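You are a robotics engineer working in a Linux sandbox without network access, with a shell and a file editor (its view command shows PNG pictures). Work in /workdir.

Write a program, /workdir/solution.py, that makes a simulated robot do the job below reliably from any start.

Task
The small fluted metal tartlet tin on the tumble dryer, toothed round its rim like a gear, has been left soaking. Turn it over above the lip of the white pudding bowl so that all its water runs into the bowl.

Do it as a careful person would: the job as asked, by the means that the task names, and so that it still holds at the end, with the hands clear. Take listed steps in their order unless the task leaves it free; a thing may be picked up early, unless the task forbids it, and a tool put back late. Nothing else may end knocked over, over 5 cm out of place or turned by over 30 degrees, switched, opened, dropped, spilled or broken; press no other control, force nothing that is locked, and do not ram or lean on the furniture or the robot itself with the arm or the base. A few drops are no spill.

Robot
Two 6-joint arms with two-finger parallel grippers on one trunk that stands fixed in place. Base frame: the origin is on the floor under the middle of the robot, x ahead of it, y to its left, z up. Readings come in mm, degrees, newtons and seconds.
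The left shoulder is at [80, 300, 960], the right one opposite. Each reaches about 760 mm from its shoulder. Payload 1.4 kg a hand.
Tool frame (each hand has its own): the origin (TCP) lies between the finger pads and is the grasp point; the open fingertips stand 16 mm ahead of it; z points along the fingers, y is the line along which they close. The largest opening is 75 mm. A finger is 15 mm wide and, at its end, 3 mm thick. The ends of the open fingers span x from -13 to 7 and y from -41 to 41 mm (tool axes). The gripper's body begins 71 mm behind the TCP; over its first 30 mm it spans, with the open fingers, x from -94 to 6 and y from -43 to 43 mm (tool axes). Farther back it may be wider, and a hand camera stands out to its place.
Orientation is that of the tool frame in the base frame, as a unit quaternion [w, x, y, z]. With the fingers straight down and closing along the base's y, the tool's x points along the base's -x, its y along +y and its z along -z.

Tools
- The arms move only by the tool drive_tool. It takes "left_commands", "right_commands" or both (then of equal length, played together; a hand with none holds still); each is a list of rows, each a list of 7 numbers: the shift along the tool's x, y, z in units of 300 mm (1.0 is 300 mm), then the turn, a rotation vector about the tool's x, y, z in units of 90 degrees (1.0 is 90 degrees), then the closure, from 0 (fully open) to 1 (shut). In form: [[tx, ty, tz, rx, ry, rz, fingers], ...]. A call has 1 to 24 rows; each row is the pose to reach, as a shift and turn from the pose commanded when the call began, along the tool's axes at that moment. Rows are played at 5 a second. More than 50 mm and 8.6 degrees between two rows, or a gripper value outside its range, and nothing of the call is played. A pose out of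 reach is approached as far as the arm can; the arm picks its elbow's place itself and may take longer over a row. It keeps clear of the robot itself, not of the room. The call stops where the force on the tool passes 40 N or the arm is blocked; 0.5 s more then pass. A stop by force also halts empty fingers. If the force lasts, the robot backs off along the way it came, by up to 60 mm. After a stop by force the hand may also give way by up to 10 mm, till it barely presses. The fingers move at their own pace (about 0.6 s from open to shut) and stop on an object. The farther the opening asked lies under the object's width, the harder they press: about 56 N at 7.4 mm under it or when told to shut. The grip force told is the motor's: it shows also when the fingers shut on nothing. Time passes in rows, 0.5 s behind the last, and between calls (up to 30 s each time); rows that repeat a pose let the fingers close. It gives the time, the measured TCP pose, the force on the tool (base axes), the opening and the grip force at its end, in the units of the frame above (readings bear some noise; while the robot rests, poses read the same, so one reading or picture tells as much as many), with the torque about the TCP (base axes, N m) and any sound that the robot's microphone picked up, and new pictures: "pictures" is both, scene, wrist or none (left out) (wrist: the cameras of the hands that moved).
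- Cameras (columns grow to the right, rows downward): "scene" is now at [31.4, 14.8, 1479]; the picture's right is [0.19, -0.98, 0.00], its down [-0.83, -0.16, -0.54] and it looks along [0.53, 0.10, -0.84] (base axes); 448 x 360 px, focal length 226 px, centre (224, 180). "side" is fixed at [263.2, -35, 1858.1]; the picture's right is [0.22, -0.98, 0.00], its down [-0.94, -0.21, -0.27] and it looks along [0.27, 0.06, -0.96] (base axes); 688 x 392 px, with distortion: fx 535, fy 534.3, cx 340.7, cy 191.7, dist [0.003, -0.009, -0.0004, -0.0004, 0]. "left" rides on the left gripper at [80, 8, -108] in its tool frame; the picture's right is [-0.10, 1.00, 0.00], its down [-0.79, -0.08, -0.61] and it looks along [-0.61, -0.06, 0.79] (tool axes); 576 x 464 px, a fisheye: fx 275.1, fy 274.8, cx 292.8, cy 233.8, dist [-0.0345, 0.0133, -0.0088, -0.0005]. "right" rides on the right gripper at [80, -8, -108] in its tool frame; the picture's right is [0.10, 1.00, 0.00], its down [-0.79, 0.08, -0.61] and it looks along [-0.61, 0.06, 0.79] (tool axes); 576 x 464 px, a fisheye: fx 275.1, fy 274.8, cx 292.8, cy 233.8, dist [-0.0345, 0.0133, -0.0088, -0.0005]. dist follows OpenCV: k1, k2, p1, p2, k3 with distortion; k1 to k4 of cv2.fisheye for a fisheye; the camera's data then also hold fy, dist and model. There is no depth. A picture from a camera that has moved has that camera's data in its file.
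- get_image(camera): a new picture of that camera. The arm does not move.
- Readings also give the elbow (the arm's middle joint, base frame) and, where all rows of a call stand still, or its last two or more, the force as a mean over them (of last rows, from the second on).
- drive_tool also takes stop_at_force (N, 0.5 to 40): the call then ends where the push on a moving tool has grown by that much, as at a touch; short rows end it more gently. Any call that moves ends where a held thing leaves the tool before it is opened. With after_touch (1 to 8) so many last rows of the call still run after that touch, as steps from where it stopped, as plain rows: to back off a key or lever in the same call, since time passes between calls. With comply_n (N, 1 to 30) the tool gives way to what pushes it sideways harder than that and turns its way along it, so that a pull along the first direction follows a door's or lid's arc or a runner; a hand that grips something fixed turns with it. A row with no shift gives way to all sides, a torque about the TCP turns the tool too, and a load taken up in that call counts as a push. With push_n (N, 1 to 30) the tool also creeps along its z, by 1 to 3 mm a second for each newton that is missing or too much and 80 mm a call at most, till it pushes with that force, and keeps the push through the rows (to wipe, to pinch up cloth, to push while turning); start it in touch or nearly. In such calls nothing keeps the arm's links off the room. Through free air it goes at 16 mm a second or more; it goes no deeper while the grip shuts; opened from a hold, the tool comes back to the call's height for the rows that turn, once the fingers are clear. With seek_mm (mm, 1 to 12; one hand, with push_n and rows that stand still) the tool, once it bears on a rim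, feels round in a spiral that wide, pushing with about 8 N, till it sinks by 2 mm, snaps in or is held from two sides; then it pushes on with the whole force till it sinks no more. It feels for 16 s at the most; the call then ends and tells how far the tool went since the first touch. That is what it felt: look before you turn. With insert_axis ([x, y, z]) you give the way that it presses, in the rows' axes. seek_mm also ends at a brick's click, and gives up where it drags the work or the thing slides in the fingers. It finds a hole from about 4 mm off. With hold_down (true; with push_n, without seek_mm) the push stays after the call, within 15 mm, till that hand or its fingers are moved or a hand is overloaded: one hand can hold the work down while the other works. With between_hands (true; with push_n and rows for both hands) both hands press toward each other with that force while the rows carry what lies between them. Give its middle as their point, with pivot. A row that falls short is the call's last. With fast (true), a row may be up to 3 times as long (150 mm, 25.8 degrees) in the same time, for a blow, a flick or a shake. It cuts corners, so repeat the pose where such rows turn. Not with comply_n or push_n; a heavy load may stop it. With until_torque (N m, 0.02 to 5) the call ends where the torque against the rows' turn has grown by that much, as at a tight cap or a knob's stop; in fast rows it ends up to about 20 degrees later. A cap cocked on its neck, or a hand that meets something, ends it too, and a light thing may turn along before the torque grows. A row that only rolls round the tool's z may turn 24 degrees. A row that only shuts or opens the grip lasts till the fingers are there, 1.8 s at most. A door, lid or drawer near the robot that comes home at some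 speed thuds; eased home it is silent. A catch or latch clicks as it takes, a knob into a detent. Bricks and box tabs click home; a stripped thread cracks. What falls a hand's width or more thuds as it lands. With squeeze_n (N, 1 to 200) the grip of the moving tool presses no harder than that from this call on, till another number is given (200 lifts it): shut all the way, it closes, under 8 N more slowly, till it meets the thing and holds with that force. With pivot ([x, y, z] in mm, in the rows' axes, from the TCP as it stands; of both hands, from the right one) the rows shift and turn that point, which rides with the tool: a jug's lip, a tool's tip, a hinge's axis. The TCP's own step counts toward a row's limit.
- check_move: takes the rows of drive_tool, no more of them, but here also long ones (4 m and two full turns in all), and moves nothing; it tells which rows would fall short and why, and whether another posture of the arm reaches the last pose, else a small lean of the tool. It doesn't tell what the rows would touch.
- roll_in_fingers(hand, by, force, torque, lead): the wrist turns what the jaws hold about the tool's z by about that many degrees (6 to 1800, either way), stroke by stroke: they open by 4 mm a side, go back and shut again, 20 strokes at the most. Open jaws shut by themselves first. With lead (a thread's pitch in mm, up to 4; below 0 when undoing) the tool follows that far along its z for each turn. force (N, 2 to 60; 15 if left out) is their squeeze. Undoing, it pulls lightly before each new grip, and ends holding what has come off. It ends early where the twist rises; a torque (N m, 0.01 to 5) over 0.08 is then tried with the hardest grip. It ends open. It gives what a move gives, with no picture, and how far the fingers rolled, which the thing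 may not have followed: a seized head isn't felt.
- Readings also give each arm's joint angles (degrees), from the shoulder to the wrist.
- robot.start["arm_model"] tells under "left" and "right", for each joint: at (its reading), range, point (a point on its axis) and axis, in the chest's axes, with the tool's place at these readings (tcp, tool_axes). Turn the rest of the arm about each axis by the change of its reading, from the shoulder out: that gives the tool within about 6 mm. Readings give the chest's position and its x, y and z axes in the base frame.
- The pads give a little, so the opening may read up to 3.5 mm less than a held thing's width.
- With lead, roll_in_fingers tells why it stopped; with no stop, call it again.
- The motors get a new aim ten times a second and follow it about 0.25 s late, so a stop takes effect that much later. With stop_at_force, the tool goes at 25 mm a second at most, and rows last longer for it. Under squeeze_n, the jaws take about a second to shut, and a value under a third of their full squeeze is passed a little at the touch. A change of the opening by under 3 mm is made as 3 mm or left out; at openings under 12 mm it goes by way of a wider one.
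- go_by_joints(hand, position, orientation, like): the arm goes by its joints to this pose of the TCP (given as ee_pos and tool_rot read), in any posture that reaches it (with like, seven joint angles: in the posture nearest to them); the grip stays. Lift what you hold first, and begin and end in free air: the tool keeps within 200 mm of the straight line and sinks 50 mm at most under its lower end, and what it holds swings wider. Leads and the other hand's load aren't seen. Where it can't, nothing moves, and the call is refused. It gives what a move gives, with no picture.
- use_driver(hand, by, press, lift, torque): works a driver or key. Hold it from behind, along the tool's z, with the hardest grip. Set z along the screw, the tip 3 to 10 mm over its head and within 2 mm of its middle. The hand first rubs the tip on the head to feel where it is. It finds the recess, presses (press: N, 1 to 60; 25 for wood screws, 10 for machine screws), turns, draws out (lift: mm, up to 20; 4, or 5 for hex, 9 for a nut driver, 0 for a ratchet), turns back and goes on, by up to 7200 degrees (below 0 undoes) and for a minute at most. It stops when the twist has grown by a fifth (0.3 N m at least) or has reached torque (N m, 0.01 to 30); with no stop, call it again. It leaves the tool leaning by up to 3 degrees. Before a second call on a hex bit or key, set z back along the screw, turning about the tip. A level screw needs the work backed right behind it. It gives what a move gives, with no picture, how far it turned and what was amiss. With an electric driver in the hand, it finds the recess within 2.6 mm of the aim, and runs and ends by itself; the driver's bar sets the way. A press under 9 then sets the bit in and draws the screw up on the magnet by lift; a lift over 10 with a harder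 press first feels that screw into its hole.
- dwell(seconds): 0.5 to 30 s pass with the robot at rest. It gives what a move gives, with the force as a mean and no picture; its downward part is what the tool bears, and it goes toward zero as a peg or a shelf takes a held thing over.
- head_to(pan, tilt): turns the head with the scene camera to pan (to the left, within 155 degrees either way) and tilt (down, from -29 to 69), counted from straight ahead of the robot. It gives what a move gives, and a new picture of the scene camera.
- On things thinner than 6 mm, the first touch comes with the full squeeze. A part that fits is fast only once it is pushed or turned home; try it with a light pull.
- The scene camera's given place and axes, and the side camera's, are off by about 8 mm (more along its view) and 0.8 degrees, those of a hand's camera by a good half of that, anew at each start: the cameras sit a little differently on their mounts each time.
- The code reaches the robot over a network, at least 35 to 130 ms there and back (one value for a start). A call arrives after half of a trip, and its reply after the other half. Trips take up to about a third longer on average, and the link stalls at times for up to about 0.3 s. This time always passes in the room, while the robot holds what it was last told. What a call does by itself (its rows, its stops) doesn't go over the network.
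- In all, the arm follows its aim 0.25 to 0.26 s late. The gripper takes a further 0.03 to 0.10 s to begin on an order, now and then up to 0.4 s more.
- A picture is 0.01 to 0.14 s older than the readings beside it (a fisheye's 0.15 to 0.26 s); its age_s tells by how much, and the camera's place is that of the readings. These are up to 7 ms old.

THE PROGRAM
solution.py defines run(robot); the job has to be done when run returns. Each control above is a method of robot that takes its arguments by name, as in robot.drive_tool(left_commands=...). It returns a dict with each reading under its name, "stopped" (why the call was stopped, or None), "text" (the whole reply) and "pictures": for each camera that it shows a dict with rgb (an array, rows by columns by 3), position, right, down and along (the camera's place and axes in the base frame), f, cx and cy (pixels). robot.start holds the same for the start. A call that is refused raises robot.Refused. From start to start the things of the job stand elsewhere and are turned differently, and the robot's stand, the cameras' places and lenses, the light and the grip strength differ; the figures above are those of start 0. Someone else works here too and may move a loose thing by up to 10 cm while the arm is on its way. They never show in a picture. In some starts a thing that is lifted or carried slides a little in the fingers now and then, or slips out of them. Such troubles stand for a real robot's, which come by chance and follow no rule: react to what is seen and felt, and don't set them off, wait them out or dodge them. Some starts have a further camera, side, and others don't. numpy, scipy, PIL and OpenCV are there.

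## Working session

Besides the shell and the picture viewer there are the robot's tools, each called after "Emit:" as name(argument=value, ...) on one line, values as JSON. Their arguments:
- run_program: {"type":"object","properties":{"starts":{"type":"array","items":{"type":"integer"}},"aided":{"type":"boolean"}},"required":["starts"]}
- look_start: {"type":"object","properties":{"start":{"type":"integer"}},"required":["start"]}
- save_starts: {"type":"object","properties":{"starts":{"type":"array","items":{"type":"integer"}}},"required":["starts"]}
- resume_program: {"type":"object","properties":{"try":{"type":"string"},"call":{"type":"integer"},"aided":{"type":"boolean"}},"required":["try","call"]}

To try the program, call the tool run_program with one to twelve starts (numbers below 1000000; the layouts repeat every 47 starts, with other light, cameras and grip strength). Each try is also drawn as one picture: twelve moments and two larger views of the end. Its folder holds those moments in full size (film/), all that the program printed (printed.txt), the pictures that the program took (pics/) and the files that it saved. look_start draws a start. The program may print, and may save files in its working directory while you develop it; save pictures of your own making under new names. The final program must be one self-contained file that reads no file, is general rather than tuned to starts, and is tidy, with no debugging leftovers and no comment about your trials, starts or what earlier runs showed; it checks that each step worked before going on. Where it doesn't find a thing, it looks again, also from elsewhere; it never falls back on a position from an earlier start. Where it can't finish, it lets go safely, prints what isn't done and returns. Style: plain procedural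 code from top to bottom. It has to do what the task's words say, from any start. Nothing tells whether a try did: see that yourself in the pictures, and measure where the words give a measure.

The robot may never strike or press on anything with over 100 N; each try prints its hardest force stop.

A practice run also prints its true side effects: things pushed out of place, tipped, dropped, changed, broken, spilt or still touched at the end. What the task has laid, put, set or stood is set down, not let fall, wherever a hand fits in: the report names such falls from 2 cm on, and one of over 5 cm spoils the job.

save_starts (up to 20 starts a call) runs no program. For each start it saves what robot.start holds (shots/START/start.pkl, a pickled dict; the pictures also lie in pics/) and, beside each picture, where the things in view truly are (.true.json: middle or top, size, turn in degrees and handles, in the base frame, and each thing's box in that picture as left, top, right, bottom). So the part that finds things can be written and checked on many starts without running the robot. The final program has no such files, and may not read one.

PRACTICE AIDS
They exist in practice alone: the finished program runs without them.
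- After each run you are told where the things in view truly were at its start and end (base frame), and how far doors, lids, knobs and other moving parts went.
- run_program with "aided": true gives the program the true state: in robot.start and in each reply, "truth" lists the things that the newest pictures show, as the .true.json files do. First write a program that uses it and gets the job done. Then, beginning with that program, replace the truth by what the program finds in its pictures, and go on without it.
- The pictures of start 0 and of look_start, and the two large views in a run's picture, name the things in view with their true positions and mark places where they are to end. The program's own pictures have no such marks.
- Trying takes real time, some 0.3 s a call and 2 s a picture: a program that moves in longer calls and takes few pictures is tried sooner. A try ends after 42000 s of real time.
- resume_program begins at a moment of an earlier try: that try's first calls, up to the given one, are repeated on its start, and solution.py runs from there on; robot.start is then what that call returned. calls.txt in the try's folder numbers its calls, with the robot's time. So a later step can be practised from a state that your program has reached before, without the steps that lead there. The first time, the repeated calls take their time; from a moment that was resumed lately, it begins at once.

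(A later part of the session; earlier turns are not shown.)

```bash
cd /workdir; ls; cat build.sh; wc -l p*.py dev.py
```

```text
__pycache__
build.sh
cam.py
data.py
dev.py
e1.py
e2.py
e3.py
e4.py
e5.py
fit.py
kin.py
lib0.py
mont.py
old
ov.py
p1_geom.py
p2_see.py
p2b_scene.py
p2c_wrist.py
p3_plan.py
p4_move.py
p5_job.py
pics
prog.py
reach.py
rect.py
runs
shots
solution.py
start0
t1.py
t10.py
t11.py
t12.py
t13.py
t14.py
t2.py
t3.py
t4.py
t5.py
t6.py
t7.py
t8.py
t9.py
tab.py
tips.py
tl.py
v
#!/bin/bash
# build.sh      -> development build (logs notes.txt, log.pkl);  build.sh final -> clean program
cd /workdir; cat p1_geom.py p2_see.py p2b_scene.py p2c_wrist.py p3_plan.py p4_move.py p5_job.py > prog.py
if [ "$1" = final ]; then grep -v '^ *note(' prog.py > solution.py; else cat prog.py dev.py > solution.py; fi
python -m py_compile solution.py && wc -l solution.py
   54 p1_geom.py
   42 p2_see.py
   68 p2b_scene.py
  123 p2c_wrist.py
  180 p3_plan.py
  136 p4_move.py
  201 p5_job.py
  797 prog.py
   37 dev.py
 1638 total
```

```bash
cd /workdir; cat p1_geom.py p2_see.py p2b_scene.py
```

```text
"""Empty the tartlet tin into the pudding bowl and stand it back on the dryer.

Lengths are in mm and angles in degrees. A pose is a pair (position, rotation matrix).
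"""
import cv2
import numpy as np
from scipy.optimize import least_squares
from scipy.spatial import cKDTree
from scipy.spatial.transform import Rotation

SIDE = {"left": 1, "right": -1}
UP = np.array([0.0, 0.0, 1.0])
TOP = 850.0
TIN_RADIUS, TIN_FOOT, TIN_HEIGHT = 32.5, 20.5, 24.3
BOWL_RADIUS, BOWL_HEIGHT = 73.0, 59.0
CLUTTER_HEIGHT = 60.0
RIM_LEVEL = TOP + TIN_HEIGHT
LIP_LEVEL = TOP + BOWL_HEIGHT


# ---------------------------------------------------------------- geometry

def turn(vector):
    """Rotation matrix of a rotation vector given in degrees."""
    return Rotation.from_rotvec(np.radians(vector)).as_matrix()


def turn_between(start, end):
    """Rotation vector (degrees, base axes) that leads from one orientation to another."""
    return np.degrees(Rotation.from_matrix(end @ start.T).as_rotvec())


def heading(yaw):
    return np.array([np.cos(np.radians(yaw)), np.sin(np.radians(yaw)), 0.0])


def hand_axes(yaw, pitch, roll=0.0):
    """Tool axes with the fingers `pitch` below the level; at no roll the camera hangs underneath."""
    return turn([0, 0, yaw]) @ turn([0, pitch + 90, 0]) @ turn([0, 0, roll])


def facing(axes):
    """Yaw and pitch of the fingers."""
    return np.degrees(np.arctan2(axes[1, 2], axes[0, 2])), np.degrees(np.arcsin(-axes[2, 2]))


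def ring(radius, height=0.0, count=48):
    angles = np.arange(count) * 2 * np.pi / count
    return np.stack([radius * np.cos(angles), radius * np.sin(angles), np.full(count, height)], 1)


def grid(xs, ys, zs):
    return np.stack(np.meshgrid(xs, ys, zs, indexing="ij"), -1).reshape(-1, 3).astype(float)


# ---------------------------------------------------------------- pictures

def project(camera, points):
    """Pixels at which points appear."""
    axes = np.array([camera["right"], camera["down"], camera["along"]], float)
    seen = (np.asarray(points, float) - camera["position"]) @ axes.T
    if camera.get("model") == "fisheye":
        radius = np.hypot(seen[..., 0], seen[..., 1]) + 1e-9
        angle = np.arctan2(radius, seen[..., 2])
        scale = angle * np.polyval([*camera["dist"][::-1], 1], angle ** 2) / radius
    else:
        scale = 1 / np.maximum(seen[..., 2], 1e-3)
    return np.stack([camera["cx"] + camera["f"] * seen[..., 0] * scale,
                     camera["cy"] + camera.get("fy", camera["f"]) * seen[..., 1] * scale], -1)


def sample(image, pixels):
    """Image values at a two-dimensional array of pixels."""
    pixels = pixels.astype(np.float32)
    return np.concatenate([cv2.remap(image, part[..., 0], part[..., 1], cv2.INTER_LINEAR, borderMode=cv2.BORDER_REPLICATE)
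                           for part in np.array_split(pixels, len(pixels) // 30000 + 1)])


def log_colours(camera, blur):
    return cv2.GaussianBlur(np.log(camera["rgb"].astype(np.float32) + 25), (0, 0), blur)


def outline_scores(camera, outlines, blur, floor, hidden=None):
    """How well each closed outline (an array of outlines by points by 3) follows edges in the picture, 0 to 1."""
    light = log_colours(camera, blur).mean(2)
    slope = np.dstack([cv2.Sobel(light, cv2.CV_32F, 1, 0), cv2.Sobel(light, cv2.CV_32F, 0, 1)]) / 8
    pixels = project(camera, outlines)
    tangent = np.roll(pixels, -1, 1) - np.roll(pixels, 1, 1)
    length = np.linalg.norm(tangent, axis=2) + 1e-9
    found = sample(slope, pixels)
    across = (found[..., 0] * tangent[..., 1] - found[..., 1] * tangent[..., 0]) / length
    match = across ** 2 / ((found ** 2).sum(2) + floor ** 2)
    inside = ((pixels > 2) & (pixels < np.array(light.shape[::-1]) - 3)).all(2)
    if hidden is not None:
        inside &= sample(hidden, pixels) < 0.5
    return (match * length * inside).sum(1) / np.maximum((length * inside).sum(1), 0.75 * length.sum(1))


# ---------------------------------------------------------------- survey with the head camera

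CELL = 4.0
MAP_X = np.arange(260.0, 1060.0, CELL)
MAP_Y = np.arange(-520.0, 420.0, CELL)


def plan_view(camera, level):
    """Lightness and colourfulness of the picture, laid out on a level plane."""
    cells = grid(MAP_X, MAP_Y, [level]).reshape(len(MAP_X), len(MAP_Y), 3)
    colours = sample(log_colours(camera, 0.5), project(camera, cells))
    light = colours.mean(2)
    tint = colours - light[..., None]
    usual = np.median(tint[light > np.percentile(light, 70)], 0)
    return light, np.linalg.norm(tint - usual, axis=2)


def band_mean(image, inner, outer):
    """Mean of a map over a ring round each cell."""
    steps = np.arange(-round(outer / CELL), round(outer / CELL) + 1) * CELL
    radius = np.hypot(*np.meshgrid(steps, steps))
    kernel = ((radius >= inner) & (radius <= outer)).astype(np.float32)
    return cv2.filter2D(image.astype(np.float32), -1, kernel / kernel.sum(), borderType=cv2.BORDER_REPLICATE)


def spot_bowl(camera):
    """Middle of the bowl's lip: a ring of the right size that is white inside. None if there is none."""
    light, colour = plan_view(camera, LIP_LEVEL)
    white = band_mean((light > np.percentile(light, 75) - 0.25) & (colour < 0.15), 0, BOWL_RADIUS - 10) > 0.85
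    places = grid(MAP_X, MAP_Y, [LIP_LEVEL])[white.ravel()]
    if not len(places):
        return None
    scores = outline_scores(camera, places[:, None] + ring(BOWL_RADIUS), 0.7, 0.012)
    return places[scores.argmax()] if scores.max() > 0.7 else None


def first_drop(light, start, way, drop):
    """First row from `start` on, going one way, beyond which most of a map gets darker by `drop`."""
    for row in range(start, len(light) - 3 if way > 0 else 2, way):
        if np.median(light[row] - light[row + 3 * way]) > drop:
            return row + 2 * way
    return len(light) - 1 if way > 0 else 0


def survey(camera):
    """Where the tin, the bowl, the top's edges and other things are. None if the tin or the bowl doesn't show."""
    bowl = spot_bowl(camera)
    if bowl is None:
        return None
    light, colour = plan_view(camera, TOP)
    row, column = np.searchsorted(MAP_X, bowl[0]), np.searchsorted(MAP_Y, bowl[1])
    front = first_drop(light[:, max(column - 25, 0):column + 75], row, -1, 0.13)
    left = first_drop(light[front:front + 130].T, column, 1, 0.25)
    right = first_drop(light[front:front + 130].T, column, -1, 0.13)
    on_top = np.zeros(light.shape, bool)
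    on_top[front + 2:front + 150, right + 2:left - 1] = True
    rim_light, rim_colour = plan_view(camera, RIM_LEVEL - 4)
    dark = (rim_light < np.median(light[on_top]) - 0.4) & (rim_colour < 0.25) & on_top
    likeness = band_mean(dark, 0, TIN_RADIUS - 4) - 1.5 * band_mean(dark, TIN_RADIUS + 3, TIN_RADIUS + 18)
    if likeness.max() < 0.55:
        return None
    on_top[front:front + 150, left - 1:left + 12] = True
    other = cv2.morphologyEx(((colour > 0.3) & on_top).astype(np.uint8), cv2.MORPH_OPEN, np.ones((3, 3), np.uint8))
    return {"tin": grid(MAP_X, MAP_Y, [RIM_LEVEL])[likeness.argmax()], "bowl": bowl,
            "clutter": grid(MAP_X, MAP_Y, [TOP])[other.ravel() > 0],
            "corner": np.array([MAP_X[front], MAP_Y[left], TOP])}
```

```bash
cd /workdir; cat p2c_wrist.py p3_plan.py
```

```text
# ---------------------------------------------------------------- measuring with a hand camera

TIN_SHAPE = np.concatenate([ring(TIN_RADIUS), ring(TIN_FOOT, -TIN_HEIGHT)])
BOWL_SHAPE = np.concatenate([ring(*size) for size in ((BOWL_RADIUS, 0), (73.5, -3), (66, -24), (55, -41), (36, -57))])
OUTLINES = {"tin": [TIN_SHAPE], "bowl": [ring(BOWL_RADIUS), BOWL_SHAPE]}
FINGER_EDGE = np.array([[-28, 37.5, -17], [-20, 37.5, -3.8], [-13, 37.5, 5], [-5.5, 37.5, 13], [5.5, 37.5, 13.6],
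                        [6.5, 40, 11.4], [6.5, 42.5, -4], [6.5, 44.4, -14], [6.5, 52, -32], [6.5, 58, -47]])


def moved_camera(camera, position, axes):
    """The camera's data in the frame in which its present frame has this pose."""
    moved = dict(camera, position=position + axes @ camera["position"])
    moved.update({name: axes @ camera[name] for name in ("right", "down", "along")})
    return moved


def trace(camera, corners, spacing):
    """Points along a line of corners, evenly spaced in the picture, and their outward normals there."""
    pixels = project(camera, corners)
    run = np.r_[0, np.cumsum(np.linalg.norm(np.diff(pixels, axis=0), axis=1))]
    steps = np.arange(spacing / 2, run[-1], spacing)
    points = np.stack([np.interp(steps, run, corners[:, k]) for k in range(3)], 1)
    tangents = np.gradient(project(camera, points), axis=0)
    normals = tangents[:, ::-1] * [1, -1] / (np.linalg.norm(tangents, axis=1, keepdims=True) + 1e-9)
    return points, normals * np.sign(np.sum((project(camera, points) - pixels.mean(0)) * normals))


def silhouette(camera, shapes, centre, axes, spacing=3.0):
    """Points and normals along the outlines of convex shapes at a pose."""
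    lines = []
    for shape in shapes:
        points = shape @ axes.T + centre
        hull = cv2.convexHull(project(camera, points).astype(np.float32), returnPoints=False).ravel()
        lines.append(trace(camera, points[np.r_[hull, hull[0]]], spacing))
    return [np.concatenate(part) for part in zip(*lines)]


def fit_outline(camera, outline, centre, axes, freedom, reaches, floor, hidden=None, dark=False):
    """Shift and turn a body till its outline lies on edges. Gives its pose and the share of the outline that does."""
    light = log_colours(camera, 0.7).mean(2)
    change = np.zeros(6)
    for reach in (*reaches, 3):
        place, pose = centre + change[:3], turn(change[3:]) @ axes
        points, normals = outline(place, pose)
        pixels = project(camera, points)
        shown = ((pixels > 2) & (pixels < np.array(light.shape[::-1]) - 3)).all(1)
        if hidden is not None:
            shown &= sample(hidden, pixels[None])[0] < 0.5
        if shown.mean() < 0.35:
            return centre, axes, 0.0
        body, pixels, normals = (points[shown] - place) @ pose, pixels[shown], normals[shown]
        steps = np.arange(-reach - 1, reach + 1.01, 0.25)
        profiles = sample(light, pixels[:, None] + steps[:, None] * normals[:, None])
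        rises, steps = profiles[:, 8:] - profiles[:, :-8], steps[4:-4]
        rises = rises if dark else np.maximum(rises, -0.7 * rises)
        best = (rises * (1 - 0.3 * (steps / reach) ** 2)).argmax(1)
        strength = rises[np.arange(len(best)), best]
        weights = np.sqrt(np.clip(strength / (3 * floor), 0, 1)) * (strength > floor)
        edges = pixels + steps[best][:, None] * normals

        def costs(trial):
            placed = body @ (turn(trial[3:]) @ axes).T + centre + trial[:3]
            miss = ((project(camera, placed) - edges) * normals).sum(1) / max(0.8, reach / 5)
            return np.r_[weights * np.sign(miss) * np.sqrt(np.log1p(miss ** 2)), trial / freedom]

        share = np.mean((abs(steps[best]) < 1.8) & (weights > 0))
        stride = np.array([2, 2, 2, 0.3, 0.3, 0.3]) * reach
        change = least_squares(costs, change, bounds=(change - stride, change + stride),
                               x_scale=np.minimum(freedom, stride), max_nfev=12).x
    return place, pose, share


def fit_mount(camera):
    """Pose at which the open fingers appear to a hand camera (given in the tool frame), or None."""
    def outline(centre, axes):
        sides = [trace(camera, (FINGER_EDGE * [1, side, 1]) @ axes.T + centre, 3.0) for side in (1, -1)]
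        return [np.concatenate(part) for part in zip(*sides)]

    centre, axes, share = fit_outline(camera, outline, np.zeros(3), np.eye(3), np.array([8, 8, 8, 0.35, 0.35, 0.35]),
                                      (26, 16, 8, 4, 3), 0.15, dark=True)
    return (centre, axes) if share > 0.85 else None


def cover(camera, shapes):
    """Mask of the picture's parts that these convex bodies hide."""
    mask = np.zeros(camera["rgb"].shape[:2], np.uint8)
    for shape in shapes:
        cv2.fillConvexPoly(mask, cv2.convexHull(project(camera, shape).round().astype(np.int32)), 1)
    return cv2.dilate(mask, np.ones((9, 9), np.uint8)).astype(np.float32)


def finger_shapes(gap):
    finger = np.r_[[[-60, 37.5, -60], [6.5, 37.5, -60], [6.5, 61, -60]], FINGER_EDGE] - [0, (75 - gap) / 2, 0]
    return [finger * [1, side, 1] for side in (1, -1)]


def locate(camera, shapes, centre, axes, span, hidden, floor):
    """Find a round thing within `span` of a guess. Gives its pose and the share of its outline that matches."""
    sight = centre - camera["position"]
    distance = np.linalg.norm(sight)
    along = sight / distance
    across = np.cross(along, UP) / np.linalg.norm(along[:2])
    fine = np.arange(-span, span + 0.1, distance / 110)
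    shifts = grid(np.arange(-span, span + 0.1, distance ** 2 / 130 / shapes[0][:, 0].max()), fine, fine)
    shifts = shifts @ np.array([along, across, np.cross(along, across)])
    shifts = shifts[(abs(shifts[:, 2]) < 28) & (np.linalg.norm(shifts, axis=1) <= span)]
    sights = sight + shifts
    swings = np.arctan2(sights[:, 1], sights[:, 0]) - np.arctan2(sight[1], sight[0])
    turns = axes @ Rotation.from_rotvec(swings[:, None] * UP).as_matrix() @ axes.T
    scores = np.zeros(len(shifts))
    for shape in shapes:
        points = silhouette(camera, [shape], centre, axes)[0] - centre
        points = points[np.linspace(0, len(points), 40, endpoint=False).astype(int)]
        scores += outline_scores(camera, (centre + shifts)[:, None] + points @ turns.transpose(0, 2, 1), 1.8, floor / 6, hidden)
    fits = []
    for _ in range(4):
        best = shifts[scores.argmax()]
        scores[np.linalg.norm(shifts - best, axis=1) < 10] = 0
        fits.append(fit_outline(camera, lambda place, pose: silhouette(camera, shapes, place, pose), centre + best, axes,
                                np.array([20, 20, 20, 5, 5, 0.05]), (7, 6, 5, 4, 3), floor, hidden))
    return max(fits, key=lambda fit: fit[2])


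# ---------------------------------------------------------------- planning

JOINT_LOW = np.array([-118.0, -88.0, -88.0, -88.0, -88.0, -118.0])
JOINT_HIGH = np.array([118.0, 118.0, 161.0, 88.0, 88.0, 118.0])
UPPER_ARM, FOREARM = 264.0, 252.2
PITCH_COSTS = {40: 0, 46: 12, 35: 20, 16: 40}
SECOND_GRIP_COST = 70
BACK_OFF = 42.0
# Ways to tip the tin, the best first: cost, forward slant of the stream, how far it falls short of the bowl's middle.
TIPPINGS = ((0, 45, 0), (4, 38, 5), (10, 32, 12), (25, 28, 20), (50, 22, 25), (90, 16, 30), (140, 14, 38), (200, 14, 46))


def reach_left(arm, position, axes):
    """Millimetres of stretch and degrees of joint travel that the arm has to spare at a pose."""
    axes = axes @ arm["lean"].T
    wrist = position - arm["offset"] - axes @ [44.0, 0.0, 166.3] - arm["shoulder"]
    yaw = np.degrees(np.arctan2(wrist[1], wrist[0]))
    pitch, swing, roll = Rotation.from_matrix(hand_axes(yaw, 0).T @ axes).as_euler("YXZ", degrees=True)
    out = np.hypot(wrist[0], wrist[1]) - 20 - 74 * np.cos(np.radians(pitch))
    up = wrist[2] + 74 * np.sin(np.radians(pitch))
    stretch = np.hypot(out, up)
    side = np.clip(stretch, 60, UPPER_ARM + FOREARM - 0.01)
    bend = 180 - np.degrees(np.arccos((UPPER_ARM ** 2 + FOREARM ** 2 - side ** 2) / (2 * UPPER_ARM * FOREARM)))
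    rise = np.degrees(np.arctan2(up, out) + np.arccos((UPPER_ARM ** 2 + side ** 2 - FOREARM ** 2) / (2 * UPPER_ARM * side)))
    joints = np.array([yaw, 90 - rise, bend, pitch + rise - bend - 13.75, swing, roll])
    return UPPER_ARM + FOREARM - stretch, np.minimum(joints - JOINT_LOW, JOINT_HIGH - joints).min()


def reachable(arm, poses, spare):
    return all(np.all(np.array(reach_left(arm, *pose)) > [spare, 3]) for pose in poses)


def bearing(arm, place):
    """Direction from the arm's shoulder to a place."""
    way = place - arm["offset"] - arm["shoulder"]
    return np.degrees(np.arctan2(way[1], way[0]))


def within_reach(arm, position, axes, spare):
    """The position, drawn in towards the shoulder as far as it takes to leave that much stretch to spare."""
    for _ in range(3):
        position = position - max(0, spare - reach_left(arm, position, axes)[0]) * heading(bearing(arm, position))
    return position


def hand_points(gap):
    """Points over the fingers, the gripper's body, the wrist and the camera, in the tool frame."""
    inner = gap / 2
    parts = [grid([-5, 7], [inner, inner + 4], [0, 14]), grid([-26, -10, 7], [inner, inner + 9], [-14]),
             grid([-38, -15, 7], [inner, inner + 16], [-34]), grid([-62, -40, -16, 7], [0, 25, inner + 24], [-55, -72]),
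             grid([-94, -70, -44, -20, 6], [0, 22, 43], [-72, -101]), grid([-80, -44, -8], [0, 36], [-130, -160, -190]),
             grid([-90, -44, 2], [0, 45], [-230, -280]), grid([30, 55, 77, 97], [0, 20], [-108, -128])]
    return np.concatenate([part * [1, side, 1] for part in parts for side in (1, -1)])


def held_points(hold):
    """Points over the shut hand and the tin in it, in the tool frame."""
    return np.r_[hand_points(58), TIN_SHAPE[::3] @ hold[1].T + hold[0]]


def headroom(world, points, pose, berth):
    """How far the points, riding with the tool, stay above the top and what stands within `berth` of them."""
    points = points @ pose[1].T + pose[0]
    levels = np.where(points[:, 0] > world["corner"][0] - berth - 15, TOP, TOP - 200)
    if len(world["clutter"]):
        levels[cKDTree(world["clutter"][:, :2]).query(points[:, :2])[0] < berth] = TOP + CLUTTER_HEIGHT
    levels[np.hypot(*(points - world["bowl"]).T[:2]) < BOWL_RADIUS + berth] = world["bowl"][2]
    return (points[:, 2] - levels).min()


def grip_pose(tin, yaw, pitch, back=0.0, up=0.0):
    """Pose that grips a tin with its rim's middle at `tin`, or one that stands back and up from it."""
    return tin - (7 + back) * heading(yaw) + (up - 2 * (pitch < 30)) * UP, hand_axes(yaw, pitch)


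def view_heights(pitch):
    """Heights over the grip from which the hand camera has the tin in view, the first one clear of all things."""
    return (95, 42, 0) if pitch > 30 else (135, 85)


def best_grip(world, arm, tin, pitch):
    """Cost and yaw of the best way for the arm to come at a tin there. The cost is infinite if there is none."""
    best = (np.inf, 0.0)
    points = hand_points(75)
    for swing in sorted(range(-60, 61, 5), key=abs):
        cost, yaw = PITCH_COSTS[pitch] + abs(swing) * 0.4, bearing(arm, tin) + swing
        if cost > best[0]:
            break
        way = [grip_pose(tin, yaw, pitch, back) for back in (0, BACK_OFF / 2, BACK_OFF)]
        view = grip_pose(tin, yaw, pitch, BACK_OFF, view_heights(pitch)[0])
        cost += next((extra for spare, extra in ((16, 0), (10, 15), (4, 40), (-5, 120)) if reachable(arm, way + [view], spare)), np.inf)
        if cost < best[0]:
            cost += next((extra for berth, extra in ((30, 0), (20, 15), (12, 40))
                          if all(headroom(world, points, pose, berth) > 4 for pose in way)), np.inf)
        best = min(best, (cost, yaw))
    return best


def planned_hold(pitch):
    """Pose of the tin in the tool frame after a grip as planned."""
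    position, axes = grip_pose(np.zeros(3), 0, pitch)
    return -axes.T @ position, axes.T


def tilt_of(hold, axes):
    return np.degrees(np.arccos(np.clip((axes @ hold[1])[2, 2], -1, 1)))


def poses_over_bowl(world, hold, lip, aim, steps):
    """Poses at these (yaw, pitch, roll, least height) with the tin's lip over `aim` and everything above the bowl."""
    points, height = held_points(hold), 0.0
    for yaw, pitch, roll, least in steps:
        axes = hand_axes(yaw, pitch, roll)
        position = aim - axes @ lip
        height = max(height, least, position[2] + 22 - headroom(world, points, (position, axes), 22))
        yield np.array([position[0], position[1], height]), axes


def plan_tipping(world, arm, hold):
    """Cost, lip, aim and steps that tip the tin sideways and forwards, so that the water passes the fingertip."""
    centre, up = hold[0], hold[1][:, 2]
    ahead = np.cross([0, 1, 0], up) / np.hypot(up[0], up[2])
    tilts = np.radians(np.arange(0, 86, 2.5))[:, None]
    yaw = bearing(arm, world["bowl"])
    for cost, slant, short in TIPPINGS:
        aim = world["bowl"] - short * heading(yaw)
        for side in (SIDE[arm["hand"]], -SIDE[arm["hand"]]):
            spout = np.cos(np.radians(slant)) * side * np.cross(up, ahead) + np.sin(np.radians(slant)) * ahead
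            lip = centre + (TIN_RADIUS + 4) * spout
            x, y, z = (np.cos(tilts) * up - np.sin(tilts) * spout).T
            steps = np.c_[np.full(len(x), yaw), np.degrees(np.arcsin(-z)), np.degrees(np.arctan2(y, -x)), np.zeros(len(x))]
            if reachable(arm, poses_over_bowl(world, hold, lip, aim, steps[::3]), 12 if cost < 20 else 5):
                return cost, lip, aim, steps
    return np.inf, None, None, None


def plan_turning_over(world, arm, lip, aim, last):
    """Steps that go on from the last one of the tipping and turn the tin as far over as the wrist allows."""
    endings = grid(range(-60, 61, 20), range(-35, 16, 5), range(108, 165, 6)) * [1, 1, np.sign(last[2])] + [last[0], 0, 0]
    endings = [np.r_[ending, last[3] + rise] for ending in endings for rise in (0, 70, 140)]
    endings.sort(key=lambda end: abs(end[0] - last[0]) / 10 + end[3] / 20 - min(tilt_of(arm["hold"], hand_axes(*end[:3])), 132))
    for ending in endings:
        steps = last + (ending - last) * np.linspace(0, 1, 25)[1:, None] ** [1, 1, 1.5, 0.7]
        if all(reachable(arm, poses_over_bowl(world, arm["hold"], lip, aim, part), 4) for part in (steps[-1:], steps)):
            return steps
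    return np.empty((0, 4))


def plan_pour(world, arm):
    """Poses that tip the water out and then turn the tin over. None if the bowl is too far."""
    _, lip, aim, steps = plan_tipping(world, arm, arm["hold"])
    if steps is None:
        return None
    height = list(poses_over_bowl(world, arm["hold"], lip, aim, steps))[-1][0][2]
    steps = np.r_[steps, plan_turning_over(world, arm, lip, aim, np.r_[steps[-1, :3], height])]
    return list(poses_over_bowl(world, arm["hold"], lip, aim, steps))


def plan_move(world, arms):
    """The arm, yaw and pitch to take the tin with, and where to stand it for a second grip (or None to pour at once).

    None if there is no way.
    """
    ways = [(arm, pitch) for arm in arms for pitch in PITCH_COSTS]
    firsts = [best_grip(world, arm, world["tin"], pitch) for arm, pitch in ways]
    pours = [plan_tipping(world, arm, planned_hold(pitch))[0] if pitch < arm["too_steep"] else np.inf for arm, pitch in ways]
    plans = [(cost + pour_cost, arm, yaw, pitch, None) for (arm, pitch), (cost, yaw), pour_cost in zip(ways, firsts, pours)]
    (cost, yaw), (arm, pitch) = min(zip(firsts, ways), key=lambda first: first[0][0])
    for place in world["corner"] + grid([55, 110], np.arange(-460, -79, 30), [TIN_HEIGHT]):
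        to_beat = min(plan[0] for plan in plans)
        moving = cost + SECOND_GRIP_COST + np.linalg.norm(place - world["tin"]) / 40
        if moving < to_beat and headroom(world, TIN_SHAPE, (place, np.eye(3)), 35) > -1:
            moving += best_grip(world, arm, place, pitch)[0] - PITCH_COSTS[pitch]
            plans += [(moving + pour_cost + best_grip(world, other, place, other_pitch)[0], arm, yaw, pitch, place)
                      for (other, other_pitch), pour_cost in zip(ways, pours) if moving + pour_cost + PITCH_COSTS[other_pitch] < to_beat]
    best = min(plans, key=lambda plan: plan[0])
    note("plan", best[0], best[1]["hand"], *best[2:])
    return best[1:] if best[0] < np.inf else None
```

```bash
cd /workdir; cat p4_move.py p5_job.py dev.py
```

```text
# ---------------------------------------------------------------- moving an arm

SQUEEZE = 56


def read_pose(reply, hand):
    w, x, y, z = reply[hand + "_tool_rot"]
    return np.array(reply[hand + "_ee_pos"], float), Rotation.from_quat([x, y, z, w]).as_matrix()


def new_arm(robot, hand):
    """What is known of one arm. `offset` and `lean` lead from its readings to where its hand truly is."""
    position, axes = read_pose(robot.start, hand)
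    return {"robot": robot, "hand": hand, "shoulder": np.array([60.0, 300.0 * SIDE[hand], 960.0]), "reply": robot.start,
            "command": (position, axes), "closure": 0.0, "hold": None, "offset": np.zeros(3), "lean": np.eye(3), "too_steep": 90,
            "camera": moved_camera(robot.start["pictures"][hand], -axes.T @ position, axes.T)}


def measured(arm):
    position, axes = read_pose(arm["reply"], arm["hand"])
    return position + arm["offset"], axes @ arm["lean"]


def commanded(arm):
    return arm["command"][0] + arm["offset"], arm["command"][1] @ arm["lean"]


def finger_gap(arm):
    return arm["reply"][arm["hand"] + "_finger_gap"]


def gripping(arm):
    return arm["closure"] == 1 and 48 < finger_gap(arm) < 70


def drive(arm, poses, **options):
    """Play up to 24 poses, short of full stretch, where the arm sways. Raises RuntimeError on a stop or when the tin is lost."""
    start, start_axes = arm["command"]
    rows = []
    for position, axes in poses:
        command = within_reach(arm, position, axes, 2.5) - arm["offset"], axes @ arm["lean"].T
        rows.append([*start_axes.T @ (command[0] - start) / 300, *start_axes.T @ turn_between(start_axes, command[1]) / 90, arm["closure"]])
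    try:
        arm["reply"] = arm["robot"].drive_tool(**{arm["hand"] + "_commands": np.array(rows).tolist()}, **options)
    except arm["robot"].Refused as refusal:
        raise RuntimeError(f"a move was refused: {refusal}")
    arm["command"] = read_pose(arm["reply"], arm["hand"]) if arm["reply"]["stopped"] else command
    if arm["hold"] is not None and not gripping(arm):
        arm["hold"] = None
        raise RuntimeError("the tin slipped out of the fingers")
    if arm["reply"]["stopped"]:
        raise RuntimeError(f"a move was stopped: {arm['reply']['stopped']}")


def glide(arm, position, axes, pace):
    """Command a straight move that starts and ends softly, at a mean of `pace` mm a row."""
    start, start_axes = commanded(arm)
    spin = turn_between(start_axes, axes)
    rows = int(max(1, np.ceil(np.linalg.norm(position - start) / pace), np.ceil(np.linalg.norm(spin) / min(5, pace / 4))))
    calls = -(-rows // 24)
    for call in range(calls):
        eased = (1 - np.cos(np.linspace(0, np.pi, -(-rows // calls) + 1)[1:])) / 2
        drive(arm, [(start + share * (position - start), turn(share * spin) @ start_axes) for share in (call + eased) / calls])


def led(arm, position, axes):
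    """The command for a pose that keeps the present lead over the soft, sticking joints, within bounds."""
    (now, now_axes), (aim, aim_axes) = measured(arm), commanded(arm)
    spin = turn_between(now_axes, aim_axes)
    return position + np.clip(aim - now, -22, 22), turn(spin * min(1, 9 / (np.linalg.norm(spin) + 1e-9))) @ axes


def trim(arm, position, axes, tolerance, pace=8):
    """Bring the measured pose to a nearby pose, or as near to it as the arm reaches."""
    position = within_reach(arm, position, axes, 3)
    for _ in range(5):
        now, now_axes = measured(arm)
        if abs(position - now).max() < tolerance and np.linalg.norm(turn_between(now_axes, axes)) < tolerance * 0.7:
            break
        glide(arm, *led(arm, position, axes), pace)


def travel(arm, position, axes, pace, tolerance=4):
    glide(arm, position, axes, pace)
    trim(arm, position, axes, tolerance)


def work_fingers(arm, closure):
    arm["closure"] = closure
    drive(arm, [commanded(arm)] * (8 if closure else 4), squeeze_n=SQUEEZE)


def rise(arm, height, axes, pace):
    """Take the hand up to a height, and in towards the shoulder if it is near the end of its reach."""
    trim(arm, within_reach(arm, np.r_[measured(arm)[0][:2], height], axes, 16), axes, 5, pace)


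def park(arm):
    """Lift the empty hand clear and take it to the side, out of the head camera's way."""
    position, axes = measured(arm)
    if position[2] < 985:
        rise(arm, 1000, axes, 20)
    glide(arm, np.array([400.0, 400.0 * SIDE[arm["hand"]], 1060.0]), hand_axes(10 * SIDE[arm["hand"]], 45), 30)


def hand_picture(arm):
    """A new picture of the hand camera, with the camera's pose in the tool frame."""
    return dict(arm["camera"], rgb=arm["robot"].get_image(camera=arm["hand"])["pictures"][arm["hand"]]["rgb"])


def correct_mount(arm):
    """Correct the hand camera's place by where the open fingers appear. True if they did."""
    seen = fit_mount(hand_picture(arm))
    if seen:
        arm["camera"] = moved_camera(arm["camera"], -seen[1].T @ seen[0], seen[1].T)
    return seen is not None


def sight(arm, shape, centre, axes, span, floor):
    """Pose of the tin or the bowl's lip near a guess, by the hand camera. None if it isn't there."""
    picture = hand_picture(arm)
    in_front = finger_shapes(finger_gap(arm))
    if shape is LIP_SHAPE:
        in_front.append(TIN_SHAPE @ arm["hold"][1].T + arm["hold"][0])
    centre, axes, share = locate(moved_camera(picture, *measured(arm)), shape, centre, axes, span, cover(picture, in_front), floor)
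    return (centre, axes) if share > 0.7 else None


def align(arm, seen, tin, level_too):
    """Correct the arm's readings so that the tin, as its camera saw it, lies at `tin` and stands level."""
    position, axes = measured(arm)
    upright = turn(np.degrees(np.cross(seen[1][:, 2], UP))) if level_too else np.eye(3)
    arm["lean"] = arm["lean"] @ axes.T @ upright @ axes
    arm["offset"] = arm["offset"] + tin - position - upright @ (seen[0] - position)


# ---------------------------------------------------------------- the steps of the job

def look_round(robot):
    """Survey the top, turning the head to other views if the things don't show."""
    for pan, tilt in ((-3, 48), (-15, 55), (10, 42)):
        world = survey(robot.head_to(pan=pan, tilt=tilt)["pictures"]["scene"])
        if world:
            return world
    return None


def confirm_tin(arm, world, yaw):
    """Look at the tin from above and correct the arm's readings by it. False if the survey has to be made again."""
    position, axes = grip_pose(world["tin"], yaw, 40, 55, 100)
    travel(arm, within_reach(arm, position, axes, 16), axes, 25)
    seen = sight(arm, TIN_SHAPE, world["tin"], np.eye(3), 70, 0.06)
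    if seen is None:
        arm.update(offset=np.zeros(3), lean=np.eye(3))
        return False
    align(arm, seen, world["tin"], True)
    return np.hypot(*(seen[0] - world["tin"])[:2]) < 18


def approach(arm, tin, yaw, pitch):
    """Come down in front of the tin and slide the open fingers round its rim, looking again on the way."""
    first, *others = view_heights(pitch)
    travel(arm, *grip_pose(tin, yaw, pitch, BACK_OFF, first), 20, 6)
    for back, up in [(BACK_OFF, up) for up in others] + [(0, 0)] * (pitch > 30):
        trim(arm, *grip_pose(tin, yaw, pitch, back, up), 2)
        seen = sight(arm, TIN_SHAPE, tin, np.eye(3), 25, 0.06)
        if seen and np.linalg.norm(seen[0] - tin) < 16:
            align(arm, seen, tin, up > 0 and pitch > 30)
        elif seen or up > 0:
            raise RuntimeError("the tin isn't where it was seen")
    if pitch < 30:
        trim(arm, *grip_pose(tin, yaw, pitch, BACK_OFF), 2)
    trim(arm, *grip_pose(tin, yaw, pitch), 2)
    if np.linalg.norm(measured(arm)[0] - grip_pose(tin, yaw, pitch)[0]) > 10:
        raise RuntimeError("the fingers didn't get round the tin")


def check_hold(arm):
    """Measure how the tin lies in the fingers. Raises RuntimeError if it has all but slid out of them."""
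    position, axes = measured(arm)
    seen = sight(arm, TIN_SHAPE, position + axes @ arm["hold"][0], axes @ arm["hold"][1], 20, 0.06)
    if seen:
        arm["hold"] = axes.T @ (seen[0] - position), axes.T @ seen[1]
    note("hold", arm["hold"][0], axes @ arm["hold"][0], finger_gap(arm))
    if arm["hold"][0][2] > 16:
        raise RuntimeError("the tin hangs by the very fingertips")


def pick_up(arm, world, yaw, pitch):
    approach(arm, world["tin"], yaw, pitch)
    work_fingers(arm, 1.0)
    if not gripping(arm):
        raise RuntimeError("the fingers shut beside the tin")
    position, axes = measured(arm)
    arm["hold"] = axes.T @ (world["tin"] - position), axes.T
    rise(arm, position[2] + 40, axes, 5)
    check_hold(arm)


def level_pose(arm, place, yaw):
    """Pose that holds the tin level with its rim's middle at a place."""
    x, y, z = arm["hold"][1][:, 2]
    axes = hand_axes(yaw, np.degrees(np.arcsin(-z)), np.degrees(np.arctan2(y, -x)))
    return place - axes @ arm["hold"][0], axes


def carry(arm, world, position, axes):
    """Take the tin to a level pose: up till all things are cleared, across, and down."""
    start, start_axes = measured(arm)
    start_axes = level_pose(arm, start, facing(start_axes)[0])[1]
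    spin, points = turn_between(start_axes, axes), held_points(arm["hold"])
    way = [(np.r_[(start + share * (position - start))[:2], 0], turn(share * spin) @ start_axes) for share in np.linspace(0, 1, 25)]
    height = max(position[2], *(30 - headroom(world, points, pose, 30) for pose in way))
    if height > start[2] + 10 or tilt_of(arm["hold"], measured(arm)[1]) > 5:
        rise(arm, max(height, start[2]), start_axes, 10)
    travel(arm, within_reach(arm, np.r_[position[:2], height], axes, 8), axes, 12)
    trim(arm, position, axes, 3)


def let_go(arm):
    """Open the fingers and draw them up and back."""
    arm["hold"] = None
    work_fingers(arm, 0.0)
    position, axes = measured(arm)
    glide(arm, *led(arm, position + 70 * UP - 25 * heading(facing(axes)[0]), axes), 10)


def set_down(arm, world, place, yaw):
    """Lower the tin till the top takes it, and let go."""
    position, axes = level_pose(arm, place, yaw)
    carry(arm, world, position + 40 * UP, axes)
    glide(arm, *led(arm, position + 18 * UP, axes), 6)
    heights = [measured(arm)[0][2]]
    while len(heights) < 4 or heights[-4] - heights[-1] > 3 or heights[-1] > position[2] + 12:
        if len(heights) > 20:
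            raise RuntimeError("the tin didn't come to rest on the top")
        aim, aim_axes = commanded(arm)
        drive(arm, [(aim - 3 * UP, aim_axes)])
        heights.append(measured(arm)[0][2])
    note("down", np.array(heights) - position[2])
    aim, aim_axes = commanded(arm)
    drive(arm, [(aim + 8 * UP, aim_axes)])
    let_go(arm)


def measure_bowl(arm, world):
    """Measure the bowl's lip with the hand camera. Gives how far it is from where it was thought to be."""
    check_hold(arm)
    seen = sight(arm, LIP_SHAPE, world["bowl"], np.eye(3), 50, 0.025) or sight(arm, LIP_SHAPE, world["bowl"], np.eye(3), 140, 0.025)
    if seen is None:
        raise RuntimeError("the bowl isn't where it was seen")
    shift, world["bowl"] = seen[0] - world["bowl"], seen[0]
    return np.linalg.norm(shift)


def reach_bowl(arm, world, pitch):
    """Carry the tin to just above the bowl's lip. Gives the poses of the pour."""
    yaw = bearing(arm, world["bowl"])
    position, axes = level_pose(arm, world["bowl"] - 110 * heading(yaw), yaw)
    position[2] = LIP_LEVEL + 45 - (held_points(arm["hold"]) @ axes[2]).min()
    carry(arm, world, position, axes)
    measure_bowl(arm, world)
    for _ in range(4):
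        poses = plan_pour(world, arm)
        if poses is None:
            arm["too_steep"] = pitch
            raise RuntimeError("the bowl is out of reach with this grip")
        carry(arm, world, *poses[0])
        if measure_bowl(arm, world) < 9:
            return poses
    raise RuntimeError("the bowl doesn't stay in place")


def pour(arm, world, poses):
    """Tip the tin slowly over the bowl, turn it over, let it drain and turn it back."""
    for first in range(1, len(poses), 6):
        drive(arm, [led(arm, *pose) for pose in poses[first:first + 6]])
    trim(arm, *poses[-1], 5)
    arm["robot"].dwell(seconds=2)
    world["emptied"] = tilt_of(arm["hold"], measured(arm)[1]) > 80
    note("tilt", tilt_of(arm["hold"], measured(arm)[1]), tilt_of(arm["hold"], poses[-1][1]))
    back = poses[::-1]
    for first in range(1, len(back), 20):
        drive(arm, [(position + 10 * UP, axes) for position, axes in back[first:first + 20]])


def handle_tin(arms, arm, world, yaw):
    """Pick the tin up and either empty it and stand it back, or stand it where a second grip reaches the bowl."""
    plan = confirm_tin(arm, world, yaw) and plan_move(world, arms)
    if not plan or plan[0] is not arm:
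        return
    _, yaw, pitch, relay = plan
    pick_up(arm, world, yaw, pitch)
    if relay is None:
        pour(arm, world, reach_bowl(arm, world, pitch))
        set_down(arm, world, world["tin"], yaw)
    else:
        set_down(arm, world, relay, best_grip(world, arm, relay, pitch)[1])


def withdraw(arm, world, yaw):
    """Stand the tin back if it is still held, open the fingers if they are shut, and park the hand."""
    for _ in range(3):
        try:
            if arm["hold"] is not None:
                set_down(arm, world, world["tin"], yaw)
            elif arm["closure"]:
                let_go(arm)
            park(arm)
            return
        except RuntimeError as trouble:
            print("Trouble:", trouble)


def run(robot):
    arms = [new_arm(robot, hand) for hand in SIDE]
    for arm in arms:
        park(arm)
        correct_mount(arm)
    for _ in range(12):
        world = look_round(robot)
        plan = world and plan_move(world, arms)
        if not plan:
            break
        arm, yaw = plan[:2]
        try:
            handle_tin(arms, arm, world, yaw)
        except RuntimeError as trouble:
            print("Trouble:", trouble)
        withdraw(arm, world, yaw)
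        if world.get("emptied"):
            note("marks", hand_picture(arm) is None)
            print("Done." if look_round(robot) else "The tin is emptied, but it isn't seen standing on the dryer.")
            return
    print("Not done")


# ---- development wrapper
import pickle as _pk, sys as _sys, time as _time, traceback as _tb
np.set_printoptions(precision=1, suppress=True, linewidth=200)
_LOG = []; _NOW = [0.0]; _TXT = open("notes.txt", "w")
def note(*a):
    print("%.0f" % _NOW[0], *[np.round(x, 2) if isinstance(x, (float, np.floating)) else x for x in a], file=_TXT, flush=True)
class _Spy:
    def __init__(s, r): s.r = r; s.start = r.start; s.Refused = r.Refused; _LOG.append(("start", [], {}, r.start))
    def __getattr__(s, n):
        f = getattr(s.r, n)
        def g(**k):
            st = [fr.name for fr in _tb.extract_stack()[:-1] if fr.name in _NAMES]
            out = f(**k); _NOW[0] = out.get("time", _NOW[0]); _LOG.append((n, st, k, out))
            for l in out["text"].split("\n"):
                if any(w in l.lower() for w in ("sound", "short", "heard", "microph")): note("TEXT", l[:200])
            if out.get("stopped"): note("STOPPED", st, out["stopped"])
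            return out
        return g
_NAMES = [k for k, v in list(globals().items()) if callable(v) and getattr(v, "__module__", "") == __name__ and k not in ("run", "note")]
_locate, _run, _survey, _align = locate, run, survey, align
def locate(camera, shape, centre, axes, span, hidden, floor):
    out = _locate(camera, shape, centre, axes, span, hidden, floor)
    st = [fr.name for fr in _tb.extract_stack()[:-1] if fr.name in _NAMES]
    _LOG.append(("locate", st, dict(camera=camera, lip=shape is OUTLINES["bowl"], centre=centre, axes=axes, span=span, hidden=hidden > 0, floor=floor), out))
    note("see", st[-2] if len(st) > 1 else "", "lip" if shape is OUTLINES["bowl"] else "tin", "d", out[0] - centre, "turn", turn_between(axes, out[1]), out[2])
    return out
def survey(camera):
    w = _survey(camera)
    note("survey", w and (w["tin"][:2], w["bowl"][:2], w["corner"][:2], len(w["clutter"])))
    return w
def run(robot):
    try:
        _run(_Spy(robot))
    finally:
        note("end"); _pk.dump(_LOG, open("log.pkl", "wb"))
```

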